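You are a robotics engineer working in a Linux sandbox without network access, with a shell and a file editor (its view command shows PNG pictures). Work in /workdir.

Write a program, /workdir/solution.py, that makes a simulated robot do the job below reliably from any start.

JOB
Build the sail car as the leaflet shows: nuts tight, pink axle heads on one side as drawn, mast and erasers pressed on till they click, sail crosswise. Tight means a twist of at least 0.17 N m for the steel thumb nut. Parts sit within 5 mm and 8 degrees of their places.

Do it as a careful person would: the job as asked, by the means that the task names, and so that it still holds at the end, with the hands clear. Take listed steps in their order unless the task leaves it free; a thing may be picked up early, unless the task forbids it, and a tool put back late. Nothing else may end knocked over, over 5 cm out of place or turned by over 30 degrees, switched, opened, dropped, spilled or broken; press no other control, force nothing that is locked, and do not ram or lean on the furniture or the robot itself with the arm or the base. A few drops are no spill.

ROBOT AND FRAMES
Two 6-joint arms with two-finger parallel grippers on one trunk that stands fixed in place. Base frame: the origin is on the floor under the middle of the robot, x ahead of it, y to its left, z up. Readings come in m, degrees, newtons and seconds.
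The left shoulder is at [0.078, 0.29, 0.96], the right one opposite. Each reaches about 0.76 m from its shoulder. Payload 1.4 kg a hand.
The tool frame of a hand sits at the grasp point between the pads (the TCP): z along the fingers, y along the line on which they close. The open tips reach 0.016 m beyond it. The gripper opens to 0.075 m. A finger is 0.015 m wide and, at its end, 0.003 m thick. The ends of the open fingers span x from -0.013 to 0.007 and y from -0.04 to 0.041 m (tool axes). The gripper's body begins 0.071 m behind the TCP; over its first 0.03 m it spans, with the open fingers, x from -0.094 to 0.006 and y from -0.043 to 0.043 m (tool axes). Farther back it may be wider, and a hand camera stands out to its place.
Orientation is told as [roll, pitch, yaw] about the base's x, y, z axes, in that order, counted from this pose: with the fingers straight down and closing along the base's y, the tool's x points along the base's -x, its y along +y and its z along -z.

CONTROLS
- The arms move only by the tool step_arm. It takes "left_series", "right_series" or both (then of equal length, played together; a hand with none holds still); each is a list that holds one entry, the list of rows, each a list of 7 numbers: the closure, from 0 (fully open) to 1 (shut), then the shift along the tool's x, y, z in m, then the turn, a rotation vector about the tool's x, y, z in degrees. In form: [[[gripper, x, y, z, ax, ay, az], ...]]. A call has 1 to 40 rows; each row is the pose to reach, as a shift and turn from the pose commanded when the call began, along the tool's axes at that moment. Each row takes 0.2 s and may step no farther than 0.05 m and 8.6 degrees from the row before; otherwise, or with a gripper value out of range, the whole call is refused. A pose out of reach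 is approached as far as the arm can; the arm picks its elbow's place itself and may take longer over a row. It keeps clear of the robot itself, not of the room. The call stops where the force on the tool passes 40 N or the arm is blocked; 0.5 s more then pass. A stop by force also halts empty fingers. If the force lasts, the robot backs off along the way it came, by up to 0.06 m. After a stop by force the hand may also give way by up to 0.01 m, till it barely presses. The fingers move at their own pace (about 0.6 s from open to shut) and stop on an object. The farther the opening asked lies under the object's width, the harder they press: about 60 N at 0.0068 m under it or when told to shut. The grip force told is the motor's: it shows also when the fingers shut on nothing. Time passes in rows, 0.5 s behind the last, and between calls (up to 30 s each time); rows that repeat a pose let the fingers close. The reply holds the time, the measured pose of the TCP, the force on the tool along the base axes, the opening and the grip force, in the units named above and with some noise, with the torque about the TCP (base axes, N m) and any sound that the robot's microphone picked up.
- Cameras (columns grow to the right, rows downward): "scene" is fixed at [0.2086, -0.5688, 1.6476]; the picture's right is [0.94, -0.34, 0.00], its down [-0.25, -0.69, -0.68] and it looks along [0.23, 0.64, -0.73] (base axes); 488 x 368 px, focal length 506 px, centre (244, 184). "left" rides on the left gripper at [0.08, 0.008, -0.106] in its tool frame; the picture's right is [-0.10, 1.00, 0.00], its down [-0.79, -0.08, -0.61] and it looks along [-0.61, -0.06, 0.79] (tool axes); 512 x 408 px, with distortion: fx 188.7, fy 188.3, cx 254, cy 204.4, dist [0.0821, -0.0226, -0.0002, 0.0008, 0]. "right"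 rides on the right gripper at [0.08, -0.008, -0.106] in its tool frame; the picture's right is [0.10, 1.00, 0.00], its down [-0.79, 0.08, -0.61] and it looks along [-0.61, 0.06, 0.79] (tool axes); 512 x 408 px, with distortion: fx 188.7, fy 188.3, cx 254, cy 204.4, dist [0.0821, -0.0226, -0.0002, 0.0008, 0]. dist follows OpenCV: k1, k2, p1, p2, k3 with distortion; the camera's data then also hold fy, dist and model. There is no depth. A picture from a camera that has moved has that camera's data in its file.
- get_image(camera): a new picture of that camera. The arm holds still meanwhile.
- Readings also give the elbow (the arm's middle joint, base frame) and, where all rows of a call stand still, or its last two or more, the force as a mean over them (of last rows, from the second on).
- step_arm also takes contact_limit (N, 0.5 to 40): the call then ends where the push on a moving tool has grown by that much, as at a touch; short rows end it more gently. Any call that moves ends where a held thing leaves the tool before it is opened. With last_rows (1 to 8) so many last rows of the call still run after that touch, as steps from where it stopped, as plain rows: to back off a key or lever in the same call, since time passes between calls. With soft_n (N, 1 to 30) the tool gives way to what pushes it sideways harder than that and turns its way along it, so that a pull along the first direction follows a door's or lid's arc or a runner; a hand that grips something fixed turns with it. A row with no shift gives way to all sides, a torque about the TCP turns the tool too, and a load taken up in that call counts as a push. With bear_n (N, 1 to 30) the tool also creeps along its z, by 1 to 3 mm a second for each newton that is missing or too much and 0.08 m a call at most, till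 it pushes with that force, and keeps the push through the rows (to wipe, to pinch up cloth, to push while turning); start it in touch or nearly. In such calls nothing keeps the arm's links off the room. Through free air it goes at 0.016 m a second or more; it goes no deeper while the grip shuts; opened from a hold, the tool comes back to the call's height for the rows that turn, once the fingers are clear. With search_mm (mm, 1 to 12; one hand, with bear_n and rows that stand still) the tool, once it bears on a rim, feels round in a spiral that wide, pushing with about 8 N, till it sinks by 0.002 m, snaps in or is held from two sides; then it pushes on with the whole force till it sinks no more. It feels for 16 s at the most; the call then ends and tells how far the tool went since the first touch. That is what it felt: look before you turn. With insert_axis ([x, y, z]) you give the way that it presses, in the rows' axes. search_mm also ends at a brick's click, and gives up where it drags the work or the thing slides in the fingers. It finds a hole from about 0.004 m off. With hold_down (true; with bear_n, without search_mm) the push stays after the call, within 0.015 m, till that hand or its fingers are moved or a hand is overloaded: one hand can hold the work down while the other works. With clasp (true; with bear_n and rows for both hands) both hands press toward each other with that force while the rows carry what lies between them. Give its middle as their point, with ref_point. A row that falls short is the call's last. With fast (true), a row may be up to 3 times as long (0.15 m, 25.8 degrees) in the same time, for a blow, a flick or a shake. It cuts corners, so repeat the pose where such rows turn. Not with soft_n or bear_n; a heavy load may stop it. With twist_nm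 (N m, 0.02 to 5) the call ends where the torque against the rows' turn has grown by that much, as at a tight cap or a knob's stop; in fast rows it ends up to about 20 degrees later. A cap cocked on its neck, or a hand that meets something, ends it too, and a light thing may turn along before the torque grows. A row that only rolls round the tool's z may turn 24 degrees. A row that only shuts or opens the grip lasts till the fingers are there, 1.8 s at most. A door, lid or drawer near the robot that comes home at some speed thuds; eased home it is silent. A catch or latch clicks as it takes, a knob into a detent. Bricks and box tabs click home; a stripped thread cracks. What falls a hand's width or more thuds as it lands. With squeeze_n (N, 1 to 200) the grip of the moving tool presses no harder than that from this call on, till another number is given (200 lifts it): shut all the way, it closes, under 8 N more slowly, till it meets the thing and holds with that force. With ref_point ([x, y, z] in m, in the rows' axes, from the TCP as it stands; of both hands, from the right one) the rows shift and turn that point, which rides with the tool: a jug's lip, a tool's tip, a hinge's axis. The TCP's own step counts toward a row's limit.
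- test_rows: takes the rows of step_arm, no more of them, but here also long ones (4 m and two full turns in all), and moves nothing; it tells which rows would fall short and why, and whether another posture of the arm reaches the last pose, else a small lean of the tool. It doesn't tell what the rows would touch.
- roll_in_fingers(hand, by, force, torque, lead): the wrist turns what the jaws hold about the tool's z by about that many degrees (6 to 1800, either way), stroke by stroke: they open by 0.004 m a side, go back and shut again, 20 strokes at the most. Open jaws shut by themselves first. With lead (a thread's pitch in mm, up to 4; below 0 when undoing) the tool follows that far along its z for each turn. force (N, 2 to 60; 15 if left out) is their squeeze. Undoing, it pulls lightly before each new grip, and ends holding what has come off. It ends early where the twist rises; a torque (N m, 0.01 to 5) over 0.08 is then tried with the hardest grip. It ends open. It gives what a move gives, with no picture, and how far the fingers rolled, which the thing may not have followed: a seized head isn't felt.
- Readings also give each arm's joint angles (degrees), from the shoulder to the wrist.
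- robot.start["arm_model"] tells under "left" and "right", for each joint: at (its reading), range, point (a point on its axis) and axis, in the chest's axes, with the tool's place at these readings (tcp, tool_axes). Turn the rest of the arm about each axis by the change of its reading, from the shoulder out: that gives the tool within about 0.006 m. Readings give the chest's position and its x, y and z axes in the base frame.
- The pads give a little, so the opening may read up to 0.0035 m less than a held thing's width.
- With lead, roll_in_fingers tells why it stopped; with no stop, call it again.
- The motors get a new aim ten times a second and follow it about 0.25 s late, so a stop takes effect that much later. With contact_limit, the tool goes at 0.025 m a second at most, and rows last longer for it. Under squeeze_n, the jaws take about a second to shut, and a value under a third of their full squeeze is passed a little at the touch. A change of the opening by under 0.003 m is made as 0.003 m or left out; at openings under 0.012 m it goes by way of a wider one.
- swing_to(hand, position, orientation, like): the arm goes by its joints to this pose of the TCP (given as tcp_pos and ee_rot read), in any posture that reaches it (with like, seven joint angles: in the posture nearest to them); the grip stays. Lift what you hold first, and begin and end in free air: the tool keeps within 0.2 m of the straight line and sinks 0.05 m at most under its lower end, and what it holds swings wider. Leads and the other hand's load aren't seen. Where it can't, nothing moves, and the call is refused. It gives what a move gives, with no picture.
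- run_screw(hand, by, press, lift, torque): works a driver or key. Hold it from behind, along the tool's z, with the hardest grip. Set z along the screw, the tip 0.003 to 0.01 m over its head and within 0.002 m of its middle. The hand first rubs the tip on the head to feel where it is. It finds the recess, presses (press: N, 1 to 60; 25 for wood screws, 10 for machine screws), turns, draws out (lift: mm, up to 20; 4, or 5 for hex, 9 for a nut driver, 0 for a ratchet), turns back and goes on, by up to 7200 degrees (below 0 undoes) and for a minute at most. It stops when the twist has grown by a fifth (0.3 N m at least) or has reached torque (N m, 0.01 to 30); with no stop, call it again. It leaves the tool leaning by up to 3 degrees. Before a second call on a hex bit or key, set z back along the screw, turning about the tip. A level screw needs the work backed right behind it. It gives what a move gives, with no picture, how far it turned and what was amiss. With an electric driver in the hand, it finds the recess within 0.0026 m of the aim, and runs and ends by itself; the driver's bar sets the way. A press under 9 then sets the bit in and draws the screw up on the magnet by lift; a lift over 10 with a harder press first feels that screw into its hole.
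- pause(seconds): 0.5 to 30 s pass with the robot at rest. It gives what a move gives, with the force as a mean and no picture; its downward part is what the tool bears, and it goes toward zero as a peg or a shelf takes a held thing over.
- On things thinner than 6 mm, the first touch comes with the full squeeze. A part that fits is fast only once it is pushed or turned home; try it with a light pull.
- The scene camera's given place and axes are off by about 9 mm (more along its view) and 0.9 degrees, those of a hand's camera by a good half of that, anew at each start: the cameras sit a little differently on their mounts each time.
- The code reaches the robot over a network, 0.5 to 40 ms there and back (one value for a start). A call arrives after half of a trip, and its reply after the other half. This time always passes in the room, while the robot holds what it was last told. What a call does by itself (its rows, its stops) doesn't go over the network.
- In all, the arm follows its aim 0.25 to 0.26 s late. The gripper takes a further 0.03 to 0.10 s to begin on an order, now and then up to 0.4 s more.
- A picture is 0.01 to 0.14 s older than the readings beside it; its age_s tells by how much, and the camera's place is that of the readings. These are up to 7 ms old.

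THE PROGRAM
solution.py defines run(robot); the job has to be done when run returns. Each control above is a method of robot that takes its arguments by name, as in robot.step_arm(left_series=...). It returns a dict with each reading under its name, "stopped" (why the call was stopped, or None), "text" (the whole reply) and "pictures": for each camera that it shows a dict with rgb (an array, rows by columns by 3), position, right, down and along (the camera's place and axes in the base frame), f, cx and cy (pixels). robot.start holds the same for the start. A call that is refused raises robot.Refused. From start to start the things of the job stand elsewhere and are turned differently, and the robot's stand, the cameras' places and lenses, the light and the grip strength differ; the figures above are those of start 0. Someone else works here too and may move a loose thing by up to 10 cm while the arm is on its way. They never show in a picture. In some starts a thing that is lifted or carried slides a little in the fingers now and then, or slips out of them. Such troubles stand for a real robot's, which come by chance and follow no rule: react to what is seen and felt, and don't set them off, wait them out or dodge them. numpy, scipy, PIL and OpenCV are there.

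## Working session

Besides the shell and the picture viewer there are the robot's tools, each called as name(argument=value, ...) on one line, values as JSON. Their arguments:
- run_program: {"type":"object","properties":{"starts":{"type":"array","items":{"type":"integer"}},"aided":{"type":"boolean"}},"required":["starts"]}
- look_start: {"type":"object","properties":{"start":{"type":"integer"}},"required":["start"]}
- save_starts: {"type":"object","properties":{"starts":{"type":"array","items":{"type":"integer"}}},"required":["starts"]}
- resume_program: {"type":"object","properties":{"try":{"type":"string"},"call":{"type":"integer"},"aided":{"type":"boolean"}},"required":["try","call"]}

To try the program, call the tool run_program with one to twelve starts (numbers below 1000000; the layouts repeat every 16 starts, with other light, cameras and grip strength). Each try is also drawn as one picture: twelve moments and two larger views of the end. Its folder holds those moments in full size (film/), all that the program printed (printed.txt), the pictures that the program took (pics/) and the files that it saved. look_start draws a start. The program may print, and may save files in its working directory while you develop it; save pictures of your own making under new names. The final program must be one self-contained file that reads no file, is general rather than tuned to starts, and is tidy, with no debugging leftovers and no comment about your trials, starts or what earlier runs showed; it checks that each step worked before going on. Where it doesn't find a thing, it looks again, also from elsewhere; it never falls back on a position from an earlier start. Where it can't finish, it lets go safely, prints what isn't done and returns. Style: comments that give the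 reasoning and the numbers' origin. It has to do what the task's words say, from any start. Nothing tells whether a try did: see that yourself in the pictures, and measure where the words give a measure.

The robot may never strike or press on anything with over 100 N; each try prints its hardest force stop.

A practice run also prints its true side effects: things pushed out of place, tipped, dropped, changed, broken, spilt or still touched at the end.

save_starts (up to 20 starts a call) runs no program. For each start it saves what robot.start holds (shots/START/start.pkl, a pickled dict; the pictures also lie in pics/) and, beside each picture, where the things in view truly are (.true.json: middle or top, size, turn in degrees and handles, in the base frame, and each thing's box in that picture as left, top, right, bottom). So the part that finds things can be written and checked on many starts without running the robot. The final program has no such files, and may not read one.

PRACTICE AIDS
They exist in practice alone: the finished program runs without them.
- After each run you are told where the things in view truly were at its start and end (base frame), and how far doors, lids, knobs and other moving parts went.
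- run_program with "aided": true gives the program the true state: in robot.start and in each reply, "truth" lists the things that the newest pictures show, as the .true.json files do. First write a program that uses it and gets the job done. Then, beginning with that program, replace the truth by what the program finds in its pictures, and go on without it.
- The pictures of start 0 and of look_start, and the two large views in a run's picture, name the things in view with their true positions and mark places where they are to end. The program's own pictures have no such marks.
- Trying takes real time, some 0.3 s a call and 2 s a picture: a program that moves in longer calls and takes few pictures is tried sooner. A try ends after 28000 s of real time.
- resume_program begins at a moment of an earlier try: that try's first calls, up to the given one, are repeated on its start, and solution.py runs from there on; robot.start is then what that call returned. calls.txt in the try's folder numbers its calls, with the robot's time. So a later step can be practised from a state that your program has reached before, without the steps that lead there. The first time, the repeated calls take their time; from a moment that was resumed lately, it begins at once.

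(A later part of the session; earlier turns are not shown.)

run_program(starts=[48,49,50,52,53,54,56,57,59,61,62,63], aided=true)

```text
start 48: the program ran to its end; ended at 852 s after 606 calls; force stops 0; side effects: none; picture: runs/021_start48/film.png
truly, at the start (base frame, m): yellow axle pencil middle [0.378, 0.335, 0.768], turned -13.0 degrees; blue car wheel middle [0.498, 0.285, 0.776], turned 0.0 degrees; blue car wheel middle [0.473, -0.095, 0.776], turned 0.0 degrees; yellow axle pencil middle [0.618, 0.335, 0.768], turned -13.0 degrees; blue car wheel middle [0.498, 0.365, 0.776], turned 0.0 degrees; blue car wheel middle [0.473, -0.175, 0.776], turned 0.0 degrees; green car deck middle [0.383, -0.16, 0.763], turned 0.0 degrees; striped card sail middle [0.618, -0.18, 0.788], turned -90.0 degrees; white hub eraser middle [0.548, -0.095, 0.759], turned 90.0 degrees; white hub eraser middle [0.548, -0.175, 0.759], turned 90.0 degrees; steel thumb nut middle [0.357, 0.118, 0.758], turned -87.0 degrees; steel thumb nut middle [0.339, 0.057, 0.752], turned 176.0 degrees; purple mast pencil middle [0.618, -0.075, 0.832], turned -90.0 degrees; orange mast eraser middle [0.483, 0.02, 0.759], turned 169.0 degrees; car chassis middle [0.515, 0.095, 0.784], turned -90.0 degrees; sail car kit board middle [0.498, 0.095, 0.759], turned -90.0 degrees
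truly, at the end (base frame, m): yellow axle pencil middle [0.44, 0.091, 0.777], turned -1.0 degrees; blue car wheel middle [0.557, 0.142, 0.776], turned -1.0 degrees; blue car wheel middle [0.556, 0.047, 0.776], turned 179.0 degrees; yellow axle pencil middle [0.556, 0.088, 0.777], turned 179.0 degrees; blue car wheel middle [0.441, 0.141, 0.776], turned -1.0 degrees; blue car wheel middle [0.44, 0.048, 0.776], turned -1.0 degrees; green car deck middle [0.497, 0.096, 0.787], turned 90.0 degrees; striped card sail middle [0.601, 0.095, 0.866], turned -92.0 degrees; white hub eraser middle [0.555, 0.015, 0.777], turned 0.0 degrees; white hub eraser middle [0.439, 0.018, 0.777], turned -1.0 degrees; steel thumb nut middle [0.47, 0.095, 0.798], turned -160.0 degrees; steel thumb nut middle [0.526, 0.095, 0.798], turned -131.0 degrees; purple mast pencil middle [0.601, 0.096, 0.849], turned -41.0 degrees; orange mast eraser middle [0.601, 0.096, 0.923], turned 119.0 degrees; car chassis middle [0.516, 0.095, 0.784], turned -90.0 degrees; sail car kit board middle [0.498, 0.095, 0.759], turned -90.0 degrees
At the front hub eraser: the hub eraser is not between the pads.
The sail car is built.

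start 49: the program ran to its end; ended at 770 s after 527 calls; force stops 0; side effects: car wheel01 is still touched; picture: runs/021_start49/film.png
truly, at the start (base frame, m): yellow axle pencil middle [0.378, 0.285, 0.768], turned -13.0 degrees; blue car wheel middle [0.498, 0.235, 0.776], turned 0.0 degrees; blue car wheel middle [0.473, -0.145, 0.776], turned 0.0 degrees; yellow axle pencil middle [0.618, 0.285, 0.768], turned -13.0 degrees; blue car wheel middle [0.498, 0.315, 0.776], turned 0.0 degrees; blue car wheel middle [0.473, -0.225, 0.776], turned 0.0 degrees; green car deck middle [0.383, -0.21, 0.763], turned 0.0 degrees; striped card sail middle [0.618, -0.23, 0.788], turned -90.0 degrees; white hub eraser middle [0.548, -0.145, 0.759], turned 90.0 degrees; white hub eraser middle [0.548, -0.225, 0.759], turned 90.0 degrees; steel thumb nut middle [0.373, 0.15, 0.758], turned 90.0 degrees; steel thumb nut middle [0.375, 0.105, 0.758], turned -63.0 degrees; purple mast pencil middle [0.618, -0.125, 0.832], turned -90.0 degrees; orange mast eraser middle [0.538, 0.119, 0.759], turned -24.0 degrees; car chassis middle [0.515, 0.045, 0.784], turned -90.0 degrees; sail car kit board middle [0.498, 0.045, 0.759], turned -90.0 degrees
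truly, at the end (base frame, m): yellow axle pencil middle [0.44, 0.04, 0.778], turned -4.0 degrees; blue car wheel middle [0.557, 0.091, 0.776], turned 0.0 degrees; blue car wheel middle [0.554, -0.003, 0.781], turned 1.0 degrees; yellow axle pencil middle [0.555, 0.039, 0.779], turned -175.0 degrees; blue car wheel middle [0.44, 0.092, 0.777], turned -178.0 degrees; blue car wheel middle [0.439, -0.002, 0.778], turned -3.0 degrees; green car deck middle [0.499, 0.045, 0.788], turned -91.0 degrees; striped card sail middle [0.618, -0.23, 0.788], turned -90.0 degrees; white hub eraser middle [0.561, -0.075, 0.759], turned 179.0 degrees; white hub eraser middle [0.439, -0.033, 0.78], turned -2.0 degrees; steel thumb nut middle [0.526, 0.045, 0.799], turned 66.0 degrees; steel thumb nut middle [0.47, 0.046, 0.799], turned 16.0 degrees; purple mast pencil middle [0.618, -0.125, 0.832], turned -90.0 degrees; orange mast eraser middle [0.377, 0.123, 0.759], turned 31.0 degrees; car chassis middle [0.515, 0.045, 0.785], turned -91.0 degrees; sail car kit board middle [0.498, 0.045, 0.759], turned -90.0 degrees
At the rear hub eraser: the hub eraser is not between the pads.
At the front hub eraser: the hub eraser is not between the pads.
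At the front hub eraser: stopped in row 1 (right hand): the held thing left the tool; the commanded pose is now the measured one.
At the front hub eraser: the axle is no longer where it was.
At the front hub eraser: no free way for the right hand.
While clearing away: no free way for the right hand.
While clearing away: no free way for the right hand.
While clearing away: no free way for the right hand.
Not done: the front hub eraser, the mast, the sail, the sail crosswise, the mast eraser.

start 50: the program ran to its end; ended at 662 s after 429 calls; force stops 0; side effects: none; picture: runs/021_start50/film.png
truly, at the start (base frame, m): yellow axle pencil middle [0.378, 0.335, 0.768], turned -13.0 degrees; blue car wheel middle [0.498, 0.285, 0.776], turned 0.0 degrees; blue car wheel middle [0.473, -0.095, 0.776], turned 0.0 degrees; yellow axle pencil middle [0.618, 0.335, 0.768], turned -13.0 degrees; blue car wheel middle [0.498, 0.365, 0.776], turned 0.0 degrees; blue car wheel middle [0.473, -0.175, 0.776], turned 0.0 degrees; green car deck middle [0.383, -0.16, 0.763], turned 0.0 degrees; striped card sail middle [0.618, -0.18, 0.788], turned -90.0 degrees; white hub eraser middle [0.548, -0.095, 0.759], turned 90.0 degrees; white hub eraser middle [0.548, -0.175, 0.759], turned 90.0 degrees; steel thumb nut middle [0.36, 0.063, 0.758], turned 178.0 degrees; steel thumb nut middle [0.338, 0.016, 0.75], turned -29.0 degrees; purple mast pencil middle [0.618, -0.075, 0.832], turned -90.0 degrees; orange mast eraser middle [0.551, 0.016, 0.759], turned 65.0 degrees; car chassis middle [0.515, 0.095, 0.784], turned -90.0 degrees; sail car kit board middle [0.498, 0.095, 0.759], turned -90.0 degrees
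truly, at the end (base frame, m): yellow axle pencil middle [0.441, 0.093, 0.777], turned 0.0 degrees; blue car wheel middle [0.557, 0.141, 0.776], turned -5.0 degrees; blue car wheel middle [0.556, 0.047, 0.776], turned 0.0 degrees; yellow axle pencil middle [0.556, 0.093, 0.777], turned -179.0 degrees; blue car wheel middle [0.441, 0.141, 0.776], turned 0.0 degrees; blue car wheel middle [0.441, 0.048, 0.777], turned -1.0 degrees; green car deck middle [0.499, 0.095, 0.787], turned 91.0 degrees; striped card sail middle [0.618, -0.18, 0.788], turned -90.0 degrees; white hub eraser middle [0.548, -0.095, 0.759], turned 90.0 degrees; white hub eraser middle [0.438, -0.025, 0.759], turned 89.0 degrees; steel thumb nut middle [0.47, 0.095, 0.798], turned 87.0 degrees; steel thumb nut middle [0.526, 0.095, 0.798], turned 44.0 degrees; purple mast pencil middle [0.618, -0.075, 0.832], turned -90.0 degrees; orange mast eraser middle [0.378, 0.003, 0.759], turned -150.0 degrees; car chassis middle [0.516, 0.095, 0.784], turned -90.0 degrees; sail car kit board middle [0.498, 0.095, 0.759], turned -90.0 degrees
At the front nut: something holds the left hand up.
At the rear hub eraser: the axle is no longer where it was.
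At the rear hub eraser: no way to take the hub eraser to its place.
At the rear hub eraser: no way to take the hub eraser to its place.
At the rear hub eraser: no way to take the hub eraser to its place.
Not done: the rear hub eraser, the front hub eraser, the mast, the sail, the sail crosswise, the mast eraser.

start 52: the program ran to its end; ended at 360 s after 237 calls; force stops 0; side effects: none; picture: runs/021_start52/film.png
truly, at the start (base frame, m): yellow axle pencil middle [0.378, 0.235, 0.768], turned -12.0 degrees; blue car wheel middle [0.498, 0.185, 0.776], turned 0.0 degrees; blue car wheel middle [0.473, -0.195, 0.776], turned 0.0 degrees; yellow axle pencil middle [0.618, 0.235, 0.768], turned -12.0 degrees; blue car wheel middle [0.498, 0.265, 0.776], turned 0.0 degrees; blue car wheel middle [0.473, -0.275, 0.776], turned 0.0 degrees; green car deck middle [0.383, -0.26, 0.763], turned 0.0 degrees; striped card sail middle [0.618, -0.28, 0.788], turned -90.0 degrees; white hub eraser middle [0.548, -0.195, 0.759], turned 90.0 degrees; white hub eraser middle [0.548, -0.275, 0.759], turned 90.0 degrees; steel thumb nut middle [0.378, 0.034, 0.758], turned 76.0 degrees; steel thumb nut middle [0.373, -0.12, 0.758], turned 90.0 degrees; purple mast pencil middle [0.618, -0.175, 0.832], turned -90.0 degrees; orange mast eraser middle [0.419, -0.084, 0.759], turned 159.0 degrees; car chassis middle [0.515, -0.005, 0.784], turned -90.0 degrees; sail car kit board middle [0.498, -0.005, 0.759], turned -90.0 degrees
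truly, at the end (base frame, m): yellow axle pencil middle [0.378, 0.235, 0.768], turned -13.0 degrees; blue car wheel middle [0.498, 0.185, 0.776], turned 0.0 degrees; blue car wheel middle [0.473, -0.195, 0.776], turned 0.0 degrees; yellow axle pencil middle [0.618, 0.235, 0.768], turned -13.0 degrees; blue car wheel middle [0.498, 0.265, 0.776], turned 0.0 degrees; blue car wheel middle [0.473, -0.275, 0.776], turned 0.0 degrees; green car deck middle [0.497, -0.004, 0.787], turned -90.0 degrees; striped card sail middle [0.618, -0.28, 0.788], turned -90.0 degrees; white hub eraser middle [0.548, -0.195, 0.759], turned 90.0 degrees; white hub eraser middle [0.548, -0.275, 0.759], turned 90.0 degrees; steel thumb nut middle [0.47, -0.005, 0.798], turned 38.0 degrees; steel thumb nut middle [0.497, 0.086, 0.758], turned 107.0 degrees; purple mast pencil middle [0.618, -0.175, 0.832], turned -90.0 degrees; orange mast eraser middle [0.419, -0.084, 0.759], turned 159.0 degrees; car chassis middle [0.515, -0.005, 0.784], turned -90.0 degrees; sail car kit board middle [0.498, -0.005, 0.759], turned -90.0 degrees
At the rear nut: the nut is no longer where it was.
At the front nut: the nut has not stayed in its place.
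At the front nut: the nut has not stayed in its place.
At the front nut: something holds the left hand up.
At the front nut: something holds the left hand up.
Not done: the front nut, making room, the left front wheel, the left rear wheel, the right front wheel, the right rear wheel, the rear axle, the front axle, the rear hub eraser, the front hub eraser, the mast, the sail, the sail crosswise, the mast eraser.

start 53: the program ran to its end; ended at 610 s after 409 calls; force stops 0; side effects: car axle1 is still touched; picture: runs/021_start53/film.png
truly, at the start (base frame, m): yellow axle pencil middle [0.328, 0.285, 0.768], turned -13.0 degrees; blue car wheel middle [0.448, 0.235, 0.776], turned 0.0 degrees; blue car wheel middle [0.423, -0.145, 0.776], turned 0.0 degrees; yellow axle pencil middle [0.568, 0.285, 0.768], turned -13.0 degrees; blue car wheel middle [0.448, 0.315, 0.776], turned 0.0 degrees; blue car wheel middle [0.423, -0.225, 0.776], turned 0.0 degrees; green car deck middle [0.333, -0.21, 0.763], turned 0.0 degrees; striped card sail middle [0.568, -0.23, 0.788], turned -90.0 degrees; white hub eraser middle [0.498, -0.145, 0.759], turned 90.0 degrees; white hub eraser middle [0.498, -0.225, 0.759], turned 90.0 degrees; steel thumb nut middle [0.289, 0.142, 0.751], turned -139.0 degrees; steel thumb nut middle [0.303, -0.071, 0.758], turned -99.0 degrees; purple mast pencil middle [0.568, -0.125, 0.832], turned -90.0 degrees; orange mast eraser middle [0.361, -0.028, 0.759], turned 3.0 degrees
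truly, at the end (base frame, m): yellow axle pencil middle [0.39, 0.041, 0.778], turned 1.0 degrees; blue car wheel middle [0.504, 0.092, 0.781], turned 4.0 degrees; blue car wheel middle [0.507, -0.002, 0.776], turned 3.0 degrees; yellow axle pencil middle [0.505, 0.073, 0.781], turned 11.0 degrees; blue car wheel middle [0.39, 0.092, 0.78], turned 96.0 degrees; blue car wheel middle [0.39, -0.003, 0.776], turned 1.0 degrees; green car deck middle [0.448, 0.045, 0.788], turned -89.0 degrees; striped card sail middle [0.568, -0.23, 0.788], turned -90.0 degrees; white hub eraser middle [0.498, -0.145, 0.759], turned 90.0 degrees; white hub eraser middle [0.498, -0.225, 0.759], turned 90.0 degrees; steel thumb nut middle [0.476, 0.044, 0.799], turned 47.0 degrees; steel thumb nut middle [0.42, 0.043, 0.799], turned -132.0 degrees; purple mast pencil middle [0.568, -0.125, 0.832], turned -90.0 degrees; orange mast eraser middle [0.338, -0.046, 0.759], turned 120.0 degrees; car chassis middle [0.465, 0.045, 0.785], turned -89.0 degrees; sail car kit board middle [0.448, 0.045, 0.759], turned -90.0 degrees
At the front axle: the axle sticks on its way.
At the front axle: no free way for the left hand.
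At the front axle: no place to put the axle down.
At the front axle: no free way for the left hand.
While clearing away: no place to put the axle down.
While clearing away: no place to put the axle down.
While clearing away: no place to put the axle down.
Not done: the front axle, the rear hub eraser, the front hub eraser, the mast, the sail, the sail crosswise, the mast eraser.

start 54: the program ran to its end; ended at 663 s after 419 calls; force stops 0; side effects: car wheel11 is still touched; picture: runs/021_start54/film.png
truly, at the start (base frame, m): yellow axle pencil middle [0.328, 0.335, 0.768], turned -13.0 degrees; blue car wheel middle [0.448, 0.285, 0.776], turned 0.0 degrees; blue car wheel middle [0.423, -0.095, 0.776], turned 0.0 degrees; yellow axle pencil middle [0.568, 0.335, 0.768], turned -13.0 degrees; blue car wheel middle [0.448, 0.365, 0.776], turned 0.0 degrees; blue car wheel middle [0.423, -0.175, 0.776], turned 0.0 degrees; green car deck middle [0.333, -0.16, 0.763], turned 0.0 degrees; striped card sail middle [0.568, -0.18, 0.788], turned -90.0 degrees; white hub eraser middle [0.498, -0.095, 0.759], turned 90.0 degrees; white hub eraser middle [0.498, -0.175, 0.759], turned 90.0 degrees; steel thumb nut middle [0.317, 0.128, 0.758], turned 128.0 degrees; steel thumb nut middle [0.289, 0.064, 0.749], turned 180.0 degrees; purple mast pencil middle [0.568, -0.075, 0.832], turned -90.0 degrees; orange mast eraser middle [0.523, 0.215, 0.759], turned 20.0 degrees; car chassis middle [0.465, 0.095, 0.784], turned -90.0 degrees; sail car kit board middle [0.448, 0.095, 0.759], turned -90.0 degrees
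truly, at the end (base frame, m): yellow axle pencil middle [0.389, 0.09, 0.781], turned -4.0 degrees; blue car wheel middle [0.506, 0.142, 0.777], turned -89.0 degrees; blue car wheel middle [0.505, 0.049, 0.781], turned -94.0 degrees; yellow axle pencil middle [0.506, 0.093, 0.779], turned -8.0 degrees; blue car wheel middle [0.389, 0.142, 0.777], turned -3.0 degrees; blue car wheel middle [0.389, 0.046, 0.784], turned -116.0 degrees; green car deck middle [0.448, 0.096, 0.789], turned 90.0 degrees; striped card sail middle [0.568, -0.18, 0.788], turned -90.0 degrees; white hub eraser middle [0.498, -0.095, 0.759], turned 90.0 degrees; white hub eraser middle [0.391, -0.027, 0.759], turned 89.0 degrees; steel thumb nut middle [0.42, 0.097, 0.8], turned 104.0 degrees; steel thumb nut middle [0.476, 0.097, 0.8], turned 83.0 degrees; purple mast pencil middle [0.568, -0.075, 0.832], turned -90.0 degrees; orange mast eraser middle [0.336, 0.197, 0.759], turned -120.0 degrees; car chassis middle [0.465, 0.096, 0.786], turned -90.0 degrees; sail car kit board middle [0.448, 0.095, 0.759], turned -90.0 degrees
At the rear hub eraser: the axle is no longer where it was.
At the rear axle: the axle has not stayed in its place.
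At the rear hub eraser: no free way for the right hand.
At the rear hub eraser: no free way for the right hand.
At the rear hub eraser: no free way for the right hand.
While clearing away: no free way for the right hand.
While clearing away: no free way for the right hand.
While clearing away: no free way for the right hand.
Not done: the rear hub eraser, the front hub eraser, the mast, the sail, the sail crosswise, the mast eraser.

start 56: the program ran to its end; ended at 785 s after 553 calls; force stops 0; side effects: none; picture: runs/021_start56/film.png
truly, at the start (base frame, m): yellow axle pencil middle [0.328, 0.235, 0.768], turned -12.0 degrees; blue car wheel middle [0.448, 0.185, 0.776], turned 0.0 degrees; blue car wheel middle [0.423, -0.195, 0.776], turned 0.0 degrees; yellow axle pencil middle [0.568, 0.235, 0.768], turned -12.0 degrees; blue car wheel middle [0.448, 0.265, 0.776], turned 0.0 degrees; blue car wheel middle [0.423, -0.275, 0.776], turned 0.0 degrees; green car deck middle [0.333, -0.26, 0.763], turned 0.0 degrees; striped card sail middle [0.568, -0.28, 0.788], turned -90.0 degrees; white hub eraser middle [0.498, -0.195, 0.759], turned 90.0 degrees; white hub eraser middle [0.498, -0.275, 0.759], turned 90.0 degrees; steel thumb nut middle [0.303, 0.077, 0.758], turned 131.0 degrees; steel thumb nut middle [0.323, -0.12, 0.758], turned 90.0 degrees; purple mast pencil middle [0.568, -0.175, 0.832], turned -90.0 degrees; orange mast eraser middle [0.546, 0.073, 0.759], turned 158.0 degrees; car chassis middle [0.465, -0.005, 0.784], turned -90.0 degrees; sail car kit board middle [0.448, -0.005, 0.759], turned -90.0 degrees
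truly, at the end (base frame, m): yellow axle pencil middle [0.39, -0.011, 0.777], turned 0.0 degrees; blue car wheel middle [0.507, 0.041, 0.776], turned 0.0 degrees; blue car wheel middle [0.506, -0.052, 0.776], turned -1.0 degrees; yellow axle pencil middle [0.506, -0.013, 0.777], turned 12.0 degrees; blue car wheel middle [0.391, 0.041, 0.776], turned 0.0 degrees; blue car wheel middle [0.39, -0.053, 0.776], turned 179.0 degrees; green car deck middle [0.448, -0.005, 0.787], turned -91.0 degrees; striped card sail middle [0.552, -0.005, 0.866], turned -90.0 degrees; white hub eraser middle [0.505, -0.085, 0.777], turned 0.0 degrees; white hub eraser middle [0.389, -0.084, 0.777], turned 179.0 degrees; steel thumb nut middle [0.42, -0.005, 0.798], turned 41.0 degrees; steel thumb nut middle [0.476, -0.005, 0.798], turned 81.0 degrees; purple mast pencil middle [0.551, -0.006, 0.849], turned -74.0 degrees; orange mast eraser middle [0.551, -0.006, 0.923], turned 161.0 degrees; car chassis middle [0.466, -0.005, 0.784], turned -90.0 degrees; sail car kit board middle [0.448, -0.005, 0.759], turned -90.0 degrees
At the rear hub eraser: the hub eraser is not between the pads.
At the rear hub eraser: the hub eraser is not between the pads.
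At the front hub eraser: the hub eraser is not between the pads.
The sail car is built.

start 57: the program ran to its end; ended at 813 s after 581 calls; force stops 0; side effects: none; picture: runs/021_start57/film.png
truly, at the start (base frame, m): yellow axle pencil middle [0.378, 0.285, 0.768], turned -13.0 degrees; blue car wheel middle [0.498, 0.235, 0.776], turned 0.0 degrees; blue car wheel middle [0.473, -0.145, 0.776], turned 0.0 degrees; yellow axle pencil middle [0.618, 0.285, 0.768], turned -13.0 degrees; blue car wheel middle [0.498, 0.315, 0.776], turned 0.0 degrees; blue car wheel middle [0.473, -0.225, 0.776], turned 0.0 degrees; green car deck middle [0.383, -0.21, 0.763], turned 0.0 degrees; striped card sail middle [0.618, -0.23, 0.788], turned -90.0 degrees; white hub eraser middle [0.548, -0.145, 0.759], turned 90.0 degrees; white hub eraser middle [0.548, -0.225, 0.759], turned 90.0 degrees; steel thumb nut middle [0.361, 0.129, 0.758], turned -85.0 degrees; steel thumb nut middle [0.373, 0.01, 0.758], turned 128.0 degrees; purple mast pencil middle [0.618, -0.125, 0.832], turned -90.0 degrees; orange mast eraser middle [0.643, -0.022, 0.759], turned 156.0 degrees; car chassis middle [0.515, 0.045, 0.784], turned -90.0 degrees; sail car kit board middle [0.498, 0.045, 0.759], turned -90.0 degrees
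truly, at the end (base frame, m): blue car wheel middle [0.556, 0.092, 0.776], turned 0.0 degrees; blue car wheel middle [0.556, -0.002, 0.776], turned 0.0 degrees; blue car wheel middle [0.441, 0.093, 0.776], turned 9.0 degrees; blue car wheel middle [0.44, -0.002, 0.776], turned -1.0 degrees; green car deck middle [0.498, 0.046, 0.787], turned -90.0 degrees; striped card sail middle [0.601, 0.046, 0.866], turned -91.0 degrees; white hub eraser middle [0.556, -0.034, 0.777], turned 0.0 degrees; white hub eraser middle [0.439, -0.032, 0.777], turned -1.0 degrees; steel thumb nut middle [0.526, 0.045, 0.798], turned -109.0 degrees; steel thumb nut middle [0.47, 0.045, 0.798], turned 25.0 degrees; purple mast pencil middle [0.601, 0.046, 0.849], turned -120.0 degrees; orange mast eraser middle [0.601, 0.046, 0.923], turned 105.0 degrees; car chassis middle [0.516, 0.045, 0.784], turned -90.0 degrees; sail car kit board middle [0.498, 0.045, 0.759], turned -90.0 degrees
At the front hub eraser: the hub eraser is not between the pads.
The sail car is built.

start 59: the program ran to its end; ended at 714 s after 192 calls; force stops 0; side effects: none; picture: runs/021_start59/film.png
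truly, at the start (base frame, m): yellow axle pencil middle [0.378, 0.235, 0.768], turned -12.0 degrees; blue car wheel middle [0.498, 0.185, 0.776], turned 0.0 degrees; blue car wheel middle [0.473, -0.195, 0.776], turned 0.0 degrees; yellow axle pencil middle [0.618, 0.235, 0.768], turned -12.0 degrees; blue car wheel middle [0.498, 0.265, 0.776], turned 0.0 degrees; blue car wheel middle [0.473, -0.275, 0.776], turned 0.0 degrees; green car deck middle [0.383, -0.26, 0.763], turned 0.0 degrees; striped card sail middle [0.618, -0.28, 0.788], turned -90.0 degrees; white hub eraser middle [0.548, -0.195, 0.759], turned 90.0 degrees; white hub eraser middle [0.548, -0.275, 0.759], turned 90.0 degrees; steel thumb nut middle [0.362, 0.02, 0.758], turned -104.0 degrees; steel thumb nut middle [0.373, -0.12, 0.758], turned 90.0 degrees; purple mast pencil middle [0.618, -0.175, 0.832], turned -90.0 degrees; orange mast eraser middle [0.521, -0.071, 0.759], turned -7.0 degrees
truly, at the end (base frame, m): yellow axle pencil middle [0.378, 0.235, 0.768], turned -13.0 degrees; blue car wheel middle [0.498, 0.185, 0.776], turned 0.0 degrees; blue car wheel middle [0.476, -0.196, 0.777], turned 156.0 degrees; yellow axle pencil middle [0.618, 0.235, 0.768], turned -13.0 degrees; blue car wheel middle [0.498, 0.265, 0.776], turned 0.0 degrees; blue car wheel middle [0.473, -0.275, 0.776], turned 0.0 degrees; green car deck middle [0.429, -0.229, 0.776], turned -14.0 degrees; striped card sail middle [0.618, -0.28, 0.788], turned -90.0 degrees; white hub eraser middle [0.548, -0.195, 0.759], turned 90.0 degrees; white hub eraser middle [0.548, -0.275, 0.759], turned 90.0 degrees; steel thumb nut middle [0.362, 0.02, 0.758], turned -104.0 degrees; steel thumb nut middle [0.373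, -0.12, 0.758], turned 90.0 degrees; purple mast pencil middle [0.618, -0.175, 0.832], turned -90.0 degrees; orange mast eraser middle [0.521, -0.071, 0.759], turned -7.0 degrees; car chassis middle [0.515, -0.005, 0.784], turned -90.0 degrees; sail car kit board middle [0.498, -0.005, 0.759], turned -90.0 degrees
At the deck: stopped in row 6 (right hand): the held thing left the tool; the commanded pose is now the measured one.
At the deck: the deck is nowhere to be seen.
At the deck: the deck is nowhere to be seen.
At the deck: the deck is nowhere to be seen.
Not done: the deck, the rear nut, the front nut, making room, the left front wheel, the left rear wheel, the right front wheel, the right rear wheel, the rear axle, the front axle, the rear hub eraser, the front hub eraser, the mast, the sail, the sail crosswise, the mast eraser.

start 61: the program ran to its end; ended at 1192 s after 300 calls; force stops 0; side effects: none; picture: runs/021_start61/film.png
truly, at the start (base frame, m): yellow axle pencil middle [0.328, 0.335, 0.768], turned -13.0 degrees; blue car wheel middle [0.448, 0.285, 0.776], turned 0.0 degrees; blue car wheel middle [0.423, -0.095, 0.776], turned 0.0 degrees; yellow axle pencil middle [0.568, 0.335, 0.768], turned -13.0 degrees; blue car wheel middle [0.448, 0.365, 0.776], turned 0.0 degrees; blue car wheel middle [0.423, -0.175, 0.776], turned 0.0 degrees; green car deck middle [0.333, -0.16, 0.763], turned 0.0 degrees; striped card sail middle [0.568, -0.18, 0.788], turned -90.0 degrees; white hub eraser middle [0.498, -0.095, 0.759], turned 90.0 degrees; white hub eraser middle [0.498, -0.175, 0.759], turned 90.0 degrees; steel thumb nut middle [0.301, 0.022, 0.758], turned -169.0 degrees; steel thumb nut middle [0.267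, 0.119, 0.747], turned -119.0 degrees; purple mast pencil middle [0.568, -0.075, 0.832], turned -90.0 degrees; orange mast eraser middle [0.611, 0.068, 0.754], turned 14.0 degrees; car chassis middle [0.465, 0.095, 0.784], turned -90.0 degrees; sail car kit board middle [0.448, 0.095, 0.759], turned -90.0 degrees
truly, at the end (base frame, m): yellow axle pencil middle [0.328, 0.335, 0.768], turned -13.0 degrees; blue car wheel middle [0.448, 0.285, 0.776], turned 0.0 degrees; blue car wheel middle [0.423, -0.095, 0.776], turned 0.0 degrees; yellow axle pencil middle [0.568, 0.335, 0.768], turned -13.0 degrees; blue car wheel middle [0.448, 0.365, 0.776], turned 0.0 degrees; blue car wheel middle [0.423, -0.175, 0.776], turned 0.0 degrees; green car deck middle [0.333, -0.16, 0.763], turned 0.0 degrees; striped card sail middle [0.568, -0.18, 0.788], turned -90.0 degrees; white hub eraser middle [0.498, -0.095, 0.759], turned 90.0 degrees; white hub eraser middle [0.498, -0.175, 0.759], turned 90.0 degrees; steel thumb nut middle [0.301, 0.022, 0.758], turned -169.0 degrees; steel thumb nut middle [0.267, 0.119, 0.747], turned -119.0 degrees; purple mast pencil middle [0.568, -0.075, 0.832], turned -90.0 degrees; orange mast eraser middle [0.633, 0.086, 0.748], turned -171.0 degrees; car chassis middle [0.465, 0.095, 0.784], turned -90.0 degrees; sail car kit board middle [0.448, 0.095, 0.759], turned -90.0 degrees
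At the deck: the deck is nowhere to be seen.
At the deck: the deck is nowhere to be seen.
At the deck: the deck is nowhere to be seen.
At the deck: the deck is nowhere to be seen.
Not done: the deck, the rear nut, the front nut, making room, the left front wheel, the left rear wheel, the right front wheel, the right rear wheel, the rear axle, the front axle, the rear hub eraser, the front hub eraser, the mast, the sail, the sail crosswise, the mast eraser.

start 62: the program ran to its end; ended at 645 s after 429 calls; force stops 0; side effects: car hub0 is still touched; picture: runs/021_start62/film.png
truly, at the start (base frame, m): yellow axle pencil middle [0.328, 0.385, 0.768], turned -13.0 degrees; blue car wheel middle [0.448, 0.335, 0.776], turned 0.0 degrees; blue car wheel middle [0.423, -0.045, 0.776], turned 0.0 degrees; yellow axle pencil middle [0.568, 0.385, 0.768], turned -13.0 degrees; blue car wheel middle [0.448, 0.415, 0.776], turned 0.0 degrees; blue car wheel middle [0.423, -0.125, 0.776], turned 0.0 degrees; green car deck middle [0.333, -0.11, 0.763], turned 0.0 degrees; striped card sail middle [0.568, -0.13, 0.788], turned -90.0 degrees; white hub eraser middle [0.498, -0.045, 0.759], turned 90.0 degrees; white hub eraser middle [0.498, -0.125, 0.759], turned 90.0 degrees; steel thumb nut middle [0.289, 0.176, 0.751], turned -90.0 degrees; steel thumb nut middle [0.325, 0.085, 0.758], turned 7.0 degrees; purple mast pencil middle [0.568, -0.025, 0.832], turned -90.0 degrees; orange mast eraser middle [0.333, 0.141, 0.759], turned 121.0 degrees; car chassis middle [0.465, 0.145, 0.784], turned -90.0 degrees; sail car kit board middle [0.448, 0.145, 0.759], turned -90.0 degrees
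truly, at the end (base frame, m): yellow axle pencil middle [0.39, 0.139, 0.777], turned -1.0 degrees; blue car wheel middle [0.507, 0.191, 0.776], turned 0.0 degrees; blue car wheel middle [0.505, 0.097, 0.776], turned 4.0 degrees; yellow axle pencil middle [0.506, 0.143, 0.777], turned 179.0 degrees; blue car wheel middle [0.391, 0.192, 0.776], turned -4.0 degrees; blue car wheel middle [0.389, 0.097, 0.777], turned -1.0 degrees; green car deck middle [0.448, 0.146, 0.787], turned 89.0 degrees; striped card sail middle [0.568, -0.13, 0.788], turned -90.0 degrees; white hub eraser middle [0.453, 0.008, 0.777], turned -66.0 degrees; white hub eraser middle [0.389, 0.066, 0.777], turned -1.0 degrees; steel thumb nut middle [0.476, 0.145, 0.798], turned 117.0 degrees; steel thumb nut middle [0.42, 0.145, 0.798], turned -18.0 degrees; purple mast pencil middle [0.568, -0.025, 0.832], turned -90.0 degrees; orange mast eraser middle [0.333, 0.141, 0.759], turned 120.0 degrees; car chassis middle [0.465, 0.145, 0.784], turned -91.0 degrees; sail car kit board middle [0.448, 0.145, 0.759], turned -90.0 degrees
At the front hub eraser: the axle is no longer where it was.
At the front axle: a pose was out of reach.
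At the front axle: a pose was out of reach.
At the front axle: a pose was out of reach.
While clearing away: a pose was out of reach.
While clearing away: a pose was out of reach.
While clearing away: a pose was out of reach.
Not done: the front axle, the front hub eraser, the mast, the sail, the sail crosswise, the mast eraser.

start 63: the program ran to its end; ended at 729 s after 508 calls; force stops 0; side effects: none; picture: runs/021_start63/film.png
truly, at the start (base frame, m): yellow axle pencil middle [0.328, 0.335, 0.768], turned -13.0 degrees; blue car wheel middle [0.448, 0.285, 0.776], turned 0.0 degrees; blue car wheel middle [0.423, -0.095, 0.776], turned 0.0 degrees; yellow axle pencil middle [0.568, 0.335, 0.768], turned -13.0 degrees; blue car wheel middle [0.448, 0.365, 0.776], turned 0.0 degrees; blue car wheel middle [0.423, -0.175, 0.776], turned 0.0 degrees; green car deck middle [0.333, -0.16, 0.763], turned 0.0 degrees; striped card sail middle [0.568, -0.18, 0.788], turned -90.0 degrees; white hub eraser middle [0.498, -0.095, 0.759], turned 90.0 degrees; white hub eraser middle [0.498, -0.175, 0.759], turned 90.0 degrees; steel thumb nut middle [0.316, 0.146, 0.758], turned -75.0 degrees; steel thumb nut middle [0.317, 0.081, 0.758], turned -175.0 degrees; purple mast pencil middle [0.568, -0.075, 0.832], turned -90.0 degrees; orange mast eraser middle [0.563, 0.154, 0.759], turned 73.0 degrees; car chassis middle [0.465, 0.095, 0.784], turned -90.0 degrees; sail car kit board middle [0.448, 0.095, 0.759], turned -90.0 degrees
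truly, at the end (base frame, m): yellow axle pencil middle [0.389, 0.087, 0.777], turned 0.0 degrees; blue car wheel middle [0.506, 0.141, 0.776], turned 0.0 degrees; blue car wheel middle [0.506, 0.047, 0.776], turned 0.0 degrees; yellow axle pencil middle [0.506, 0.087, 0.777], turned 0.0 degrees; blue car wheel middle [0.389, 0.141, 0.776], turned 0.0 degrees; blue car wheel middle [0.389, 0.047, 0.776], turned 0.0 degrees; green car deck middle [0.448, 0.095, 0.787], turned 90.0 degrees; striped card sail middle [0.551, 0.095, 0.866], turned -91.0 degrees; white hub eraser middle [0.506, 0.015, 0.777], turned 0.0 degrees; white hub eraser middle [0.389, 0.014, 0.777], turned 0.0 degrees; steel thumb nut middle [0.476, 0.095, 0.798], turned -168.0 degrees; steel thumb nut middle [0.42, 0.095, 0.798], turned 173.0 degrees; purple mast pencil middle [0.551, 0.095, 0.849], turned -40.0 degrees; orange mast eraser middle [0.551, 0.095, 0.923], turned 120.0 degrees; car chassis middle [0.465, 0.095, 0.784], turned -90.0 degrees; sail car kit board middle [0.448, 0.095, 0.759], turned -90.0 degrees
At the front hub eraser: stopped in row 1 (right hand): the held thing left the tool; the commanded pose is now the measured one.
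The sail car is built.
```

```bash
cd /workdir && for s in 48 49 56 57; do grep -B7 "not between" runs/021_start$s/dbg.txt | grep -v "^--" | sed 's/  */ /g; s/^#\([0-9]*\) t[0-9]* c[0-9]*/\1/' | grep "TAKE\|^[0-9]* L\|grip right 0\|home" | cut -c1-190 | head -10 | sed "s/^/$s /"; done
```

```text
48 451 TAKE hub eraser right cost 12.1 z src [-0. 0.5 -0.87] dst [ 0.44 0.49 -0.75] at [ 57.1 -62.1 26.2] g [-12. 0. 20.] q [ 26. 54. 91. -4. 77. 110.]
48 454 L79 r 0.77 n1385 x[ 2.1 -0.4 -0.2 0. 0.2 0. ] | hub eraser 0.83/0.83 t0.99 n27 x[0.2 0.5 0. 0. 0. 0. ] p[ 50.2 -171.3 8.3] z[ 0. -1. 0.] E[0 0 0]
48 457 home [ 0.2 0.4 -1. ] [-0.2 -0.1 -0.1]
48 461 home [-0.7 0.3 -1.8] [0.2 0.4 0. ]
48 462 grip right 0 12 gap 23.4
49 397 TAKE hub eraser right cost 11.8 z src [-0. 0.64 -0.77] dst [ 0.01 0.64 -0.77] at [-58.6 -60.5 26.2] g [-11.2 0. 17.7] q [ 18. 47. 103. 17. 51. 113.]
49 400 L68 r 0.81 n1778 x[ 2.5 0.2 0.9 0. 0.2 -0.4] | hub eraser 0.85/0.85 t0.99 n26 x[-0.2 0.1 0. 0. 0. 0. ] p[ 49.8 -251.7 8.3] z[ 0. -1. 0.] E[0 0 0]
49 401 home [-0.2 -0.8 1.2] [-0.1 -0.1 -0.2]
49 405 home [ 1. 0.1 -0.2] [ 0.1 -0.1 0. ]
49 406 grip right 0 12 gap 23.4
49 446 TAKE hub eraser right cost 11.4 z src [-0. 0.5 -0.87] dst [ 0.44 0.49 -0.75] at [ 57.4 -61.9 26.2] g [-12. 0. 20.] q [ 18. 52. 94. -2. 69. 107.]
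49 449 L78 r 0.82 n1498 x[ 0.4 0.1 -0.2 0. 0. -0.1] | hub eraser 0.80/0.80 t0.99 n16 x[-0.1 0.4 0. 0. 0. 0. ] p[ 49.9 -171.4 8.3] z[ 0. -1. 0.] E[0 0 0]
49 450 home [ 0.8 -0.7 1. ] [0. 0.1 0. ]
49 454 home [-0.4 0.5 -1.1] [0. 0.1 0. ]
49 455 grip right 0 12 gap 23.7
56 353 TAKE hub eraser right cost 8.9 z src [-0. 0.64 -0.77] dst [ 0.01 0.64 -0.77] at [-58.4 -60.8 26.2] g [-11.2 0. 17.7] q [ 12. 37. 123. 8. 47. 106.]
56 356 L68 r 0.83 n1889 x[ 0.9 -1.1 2.1 0.1 0.4 -0.3] | hub eraser 0.82/0.82 t0.99 n17 x[-0.6 0. 0. 0. 0. 0. ] p[ 49.4 -251.8 8.3] z[ 0. -1. 0.] E[-1 0 0]
56 357 home [-0.9 0.7 0.4] [-0.1 -0.1 0.1]
56 361 home [-0.4 0.5 -2.8] [ 0.1 0.1 -0.2]
56 362 grip right 0 12 gap 23.5
56 365 TAKE hub eraser right cost 11.0 z src [-0. 0.5 -0.87] dst [-0.14 0.5 -0.85] at [-58.4 -60.8 26.2] g [-12. 0. 20.] q [ 13. 39. 111. 31. 55. 106.]
56 367 L69 r 0.81 n1863 x[-1.6 -0.4 -1.1 -0.2 0.1 0.3] | hub eraser 0.87/0.87 t0.99 n31 x[0.3 0.2 0. 0. 0. 0. ] p[ 49.8 -251.6 8.3] z[ 0. -1. 0.] E[0 0 0]
56 369 home [ 0.6 0.9 -0.7] [-0.2 -0.1 0.1]
56 371 home [-0.2 0.3 0.3] [0.1 0.1 0.1]
56 372 grip right 0 12 gap 23.5
57 418 TAKE hub eraser right cost 11.7 z src [-0. 0.5 -0.87] dst [ 0.44 0.49 -0.75] at [ 57.3 -62.2 26.2] g [-12. 0. 20.] q [ 18. 49. 99. -8. 69. 108.]
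57 421 L69 r 0.79 n1421 x[ 1. -0.6 0.6 0.2 0.1 0. ] | hub eraser 0.81/0.81 t0.99 n17 x[-0.2 0.1 0. 0. 0. 0.4] p[ 49.7 -171.7 8.3] z[ 0.01 -1. 0. ] E[0 0 0]
57 424 home [-0.2 0.2 -0.6] [-0.1 -0.1 -0.1]
57 427 home [ 0. -0.2 -0.8] [-0.1 0.2 0. ]
57 428 grip right 0 12 gap 23.5
```

```bash
cd /workdir && for s in 49 50 54 62; do grep -B9 "axle is no longer" runs/021_start$s/dbg.txt | grep -v "^--" | sed 's/  */ /g; s/^#\([0-9]*\) t[0-9]* c[0-9]*/\1/' | grep "TAKE axle\|^[0-9]* L.*axle\|hunt" | cut -c1-200 | head -6 | sed "s/^/$s /"; done
```

```text
49 483 TAKE axle left cost 16.3 z src [-0. -0.64 -0.77] dst [-0. -0.64 -0.77] at [59. 70.6 26.2] g [ 7.2 0. -5.9] q [ 4. 68. 60. 49. 49. 95.]
49 485 L84 l 0.83 n1171 x[-0.3 -0.5 -0.9 0.2 -0.2 -0.1] | axle 0.36/0.00 t0.69 n26 x[0. 0.7 0. 0. 0. 0. ] p[59.3 74.5 26.2] z[-0.01 -1. 0. ] E[ 0 -1 0]
49 485 L85 l 0.83 n1169 x[ 0. 0. -0.1 0. 0. 0. ] | axle 0.42/0.00 t0.69 n27 x[-0.5 0.7 -0.1 0.1 0. 0.1] p[59.3 74.5 26.2] z[-0.01 -1. 0. ] E[ 0 -1 0]
49 485 hunt axle False 0.53
50 393 TAKE axle left cost 16.8 z src [-0.01 -0.64 -0.77] dst [-0.01 -0.64 -0.77] at [-56.8 72. 26.2] g [ 7.2 0. -5.9] q [ -3. 47. 103. 33. 50. 90.]
50 395 L75 l 0.87 n1108 x[1.5 1. 0.5 0. 0.1 0.2] | axle 0.35/0.00 t0.66 n30 x[0. 1.2 0. 0. 0. 0. ] p[-57.1 76.3 26. ] z[-0.01 -1. 0. ] E[-1 -1 0]
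50 395 L76 l 0.87 n1104 x[0.1 0.2 0.1 0. 0. 0.1] | axle 0.33/0.00 t0.66 n27 x[ 0.2 1.3 0.2 -0.1 0. -0.1] p[-57.1 76.3 26. ] z[-0.01 -1. 0. ] E[-1 -1 0]
50 395 hunt axle False 0.47
54 354 TAKE axle left cost 16.6 z src [-0. -0.65 -0.76] dst [-0.02 -0.64 -0.77] at [-56.9 71.9 26.2] g [ 7.2 0. -5.9] q [ -2. 40. 119. 24. 50. 84.]
54 356 L63 l 0.84 n1080 x[ 1.4 0.4 0.1 -0.1 -0.1 0.2] | axle 0.40/0.00 t0.63 n30 x[0. 0.6 0. 0. 0. 0. ] p[-59. 75.8 25.1] z[ 0. -1. 0.01] E[-1 -1 0]
54 356 L64 l 0.84 n1080 x[0.1 0. 0. 0. 0. 0. ] | axle 0.38/0.00 t0.63 n29 x[0. 0.6 0.1 0. 0. 0. ] p[-59. 75.8 25.1] z[ 0. -1. 0.01] E[-1 -1 0]
54 356 hunt axle False 0.61
62 385 TAKE axle left cost 16.6 z src [-0.02 -0.64 -0.77] dst [-0.02 -0.64 -0.77] at [59.3 70. 26.2] g [ 7.2 0. -5.9] q [-8. 63. 71. 57. 50. 79.]
62 387 L72 l 0.78 n1181 x[ 1.3 0.3 0.7 -0.2 -0.2 0.1] | axle 0.37/0.00 t0.65 n26 x[0. 1.4 0. 0. 0. 0. ] p[59.5 75.1 26.2] z[-0.02 -1. 0. ] E[ 0 -3 0]
62 387 L73 l 0.78 n1182 x[ 0.2 0. 0.1 0. -0.1 0. ] | axle 0.34/0.00 t0.65 n28 x[-0.4 2.1 0. 0. 0. 0.2] p[59.5 75.1 26.2] z[-0.02 -1. 0. ] E[ 0 -3 0]
62 387 hunt axle False 0.44
```

```bash
cd /workdir && python - <<'E'
import cv2, numpy as np
ims=[cv2.imread(f) for f in ('runs/021_start49/look084l.jpg','runs/021_start50/look075l.jpg','runs/021_start62/look072l.jpg')]
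cv2.imwrite('/tmp/v.png',np.hstack([cv2.resize(im[130:430,360:660],None,fx=1.5,fy=1.5,interpolation=cv2.INTER_CUBIC) for im in ims]))
E
for s in 49 63; do grep -B12 "left the tool" runs/021_start$s/dbg.txt | grep -v "^--\|said" | sed 's/  */ /g; s/^#\([0-9]*\) t[0-9]* c[0-9]*/\1/' | cut -c1-150 | tail -9 | sed "s/^/$s /"; done
```

```text
49 457 grip right 34.5 gap 34.6
49 458 !!! Trouble the hub eraser is not between the pads take<g<carry<bring<approach<fit_hub
49 459 TRUTH pencil [-57 -6 26] y0.0 t90 | pencil [58 -4 26] y179.0 t90 | eraser [ 50 -190 8] y90.0 t90 | eraser [-58 -79 26] y0.0 t90
49 459 === STEP 12 the front hub eraser go 1
49 459 TAKE hub eraser right cost 13.5 z src [-0. 0.5 -0.87] dst [ 0.56 0.49 -0.66] at [ 57.4 -61.9 26.2] g [13. 0. 22.8] q [ 29. 46. 102. -15. 80. -68.]
49 461 L79 r 0.78 n1919 x[ 0.2 1.2 -0.3 0. -0.1 0.1] | hub eraser 0.78/0.78 t0.98 n35 x[ 0. -0.4 0. 0. 0. 0. ] p[ 50. -171.8 8.3] z[ 0. -1. 0.] E[0 0 0]
49 462 home [ 0.4 -0.4 1.1] [ 0.1 -0.3 0.1]
49 466 home [-0.7 0.3 -1. ] [0. 0.1 0.1]
49 468 !!! Slip stopped in row 1 (right hand): the held thing left the tool; the commanded pose is now the measured one send<grip<g<take<g<carry
63 366 L67 r 0.83 n656 x[-0.2 0.2 0.1 0. 0. 0. ] | hub eraser 0.75/0.00 t0.99 n38 x[-0.4 -2.8 0.9 0.1 -0.2 0.8] p[-58.3 -60.9 25.8] z[-0.01 -1. 0. ] E[1 
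63 367 TRUTH pencil [-59 -8 26] y0.0 t90 | pencil [57 -5 26] y-1.0 t90 | eraser [ 50 -190 8] y90.0 t90 | eraser [-59 -81 26] y0.0 t90
63 367 checkpoint 11
63 367 === STEP 12 the front hub eraser go 0
63 367 TAKE hub eraser right cost 13.3 z src [-0. 0.17 -0.98] dst [ 0.34 0.17 -0.93] at [ 57.4 -62. 26.2] g [12.5 0. 20.9] q [ 40. 57. 66. 36. 95. -50.]
63 370 L68 r 0.67 n1903 x[-0.1 -0.1 -0.9 0. -0.4 -0.1] | hub eraser 0.87/0.87 t0.98 n32 x[ 0. 0. 0. -0.1 0. 0.2] p[ 49.9 -171.8 8.3] z[ 0. -1. 0.] E[0 0 
63 371 home [ 0. -0.7 0.5] [ 0. 0.1 -0.2]
63 373 home [-0.3 0.7 0.4] [ 0.2 -0.2 0.1]
63 375 !!! Slip stopped in row 1 (right hand): the held thing left the tool; the commanded pose is now the measured one send<grip<g<take<g<carry
```

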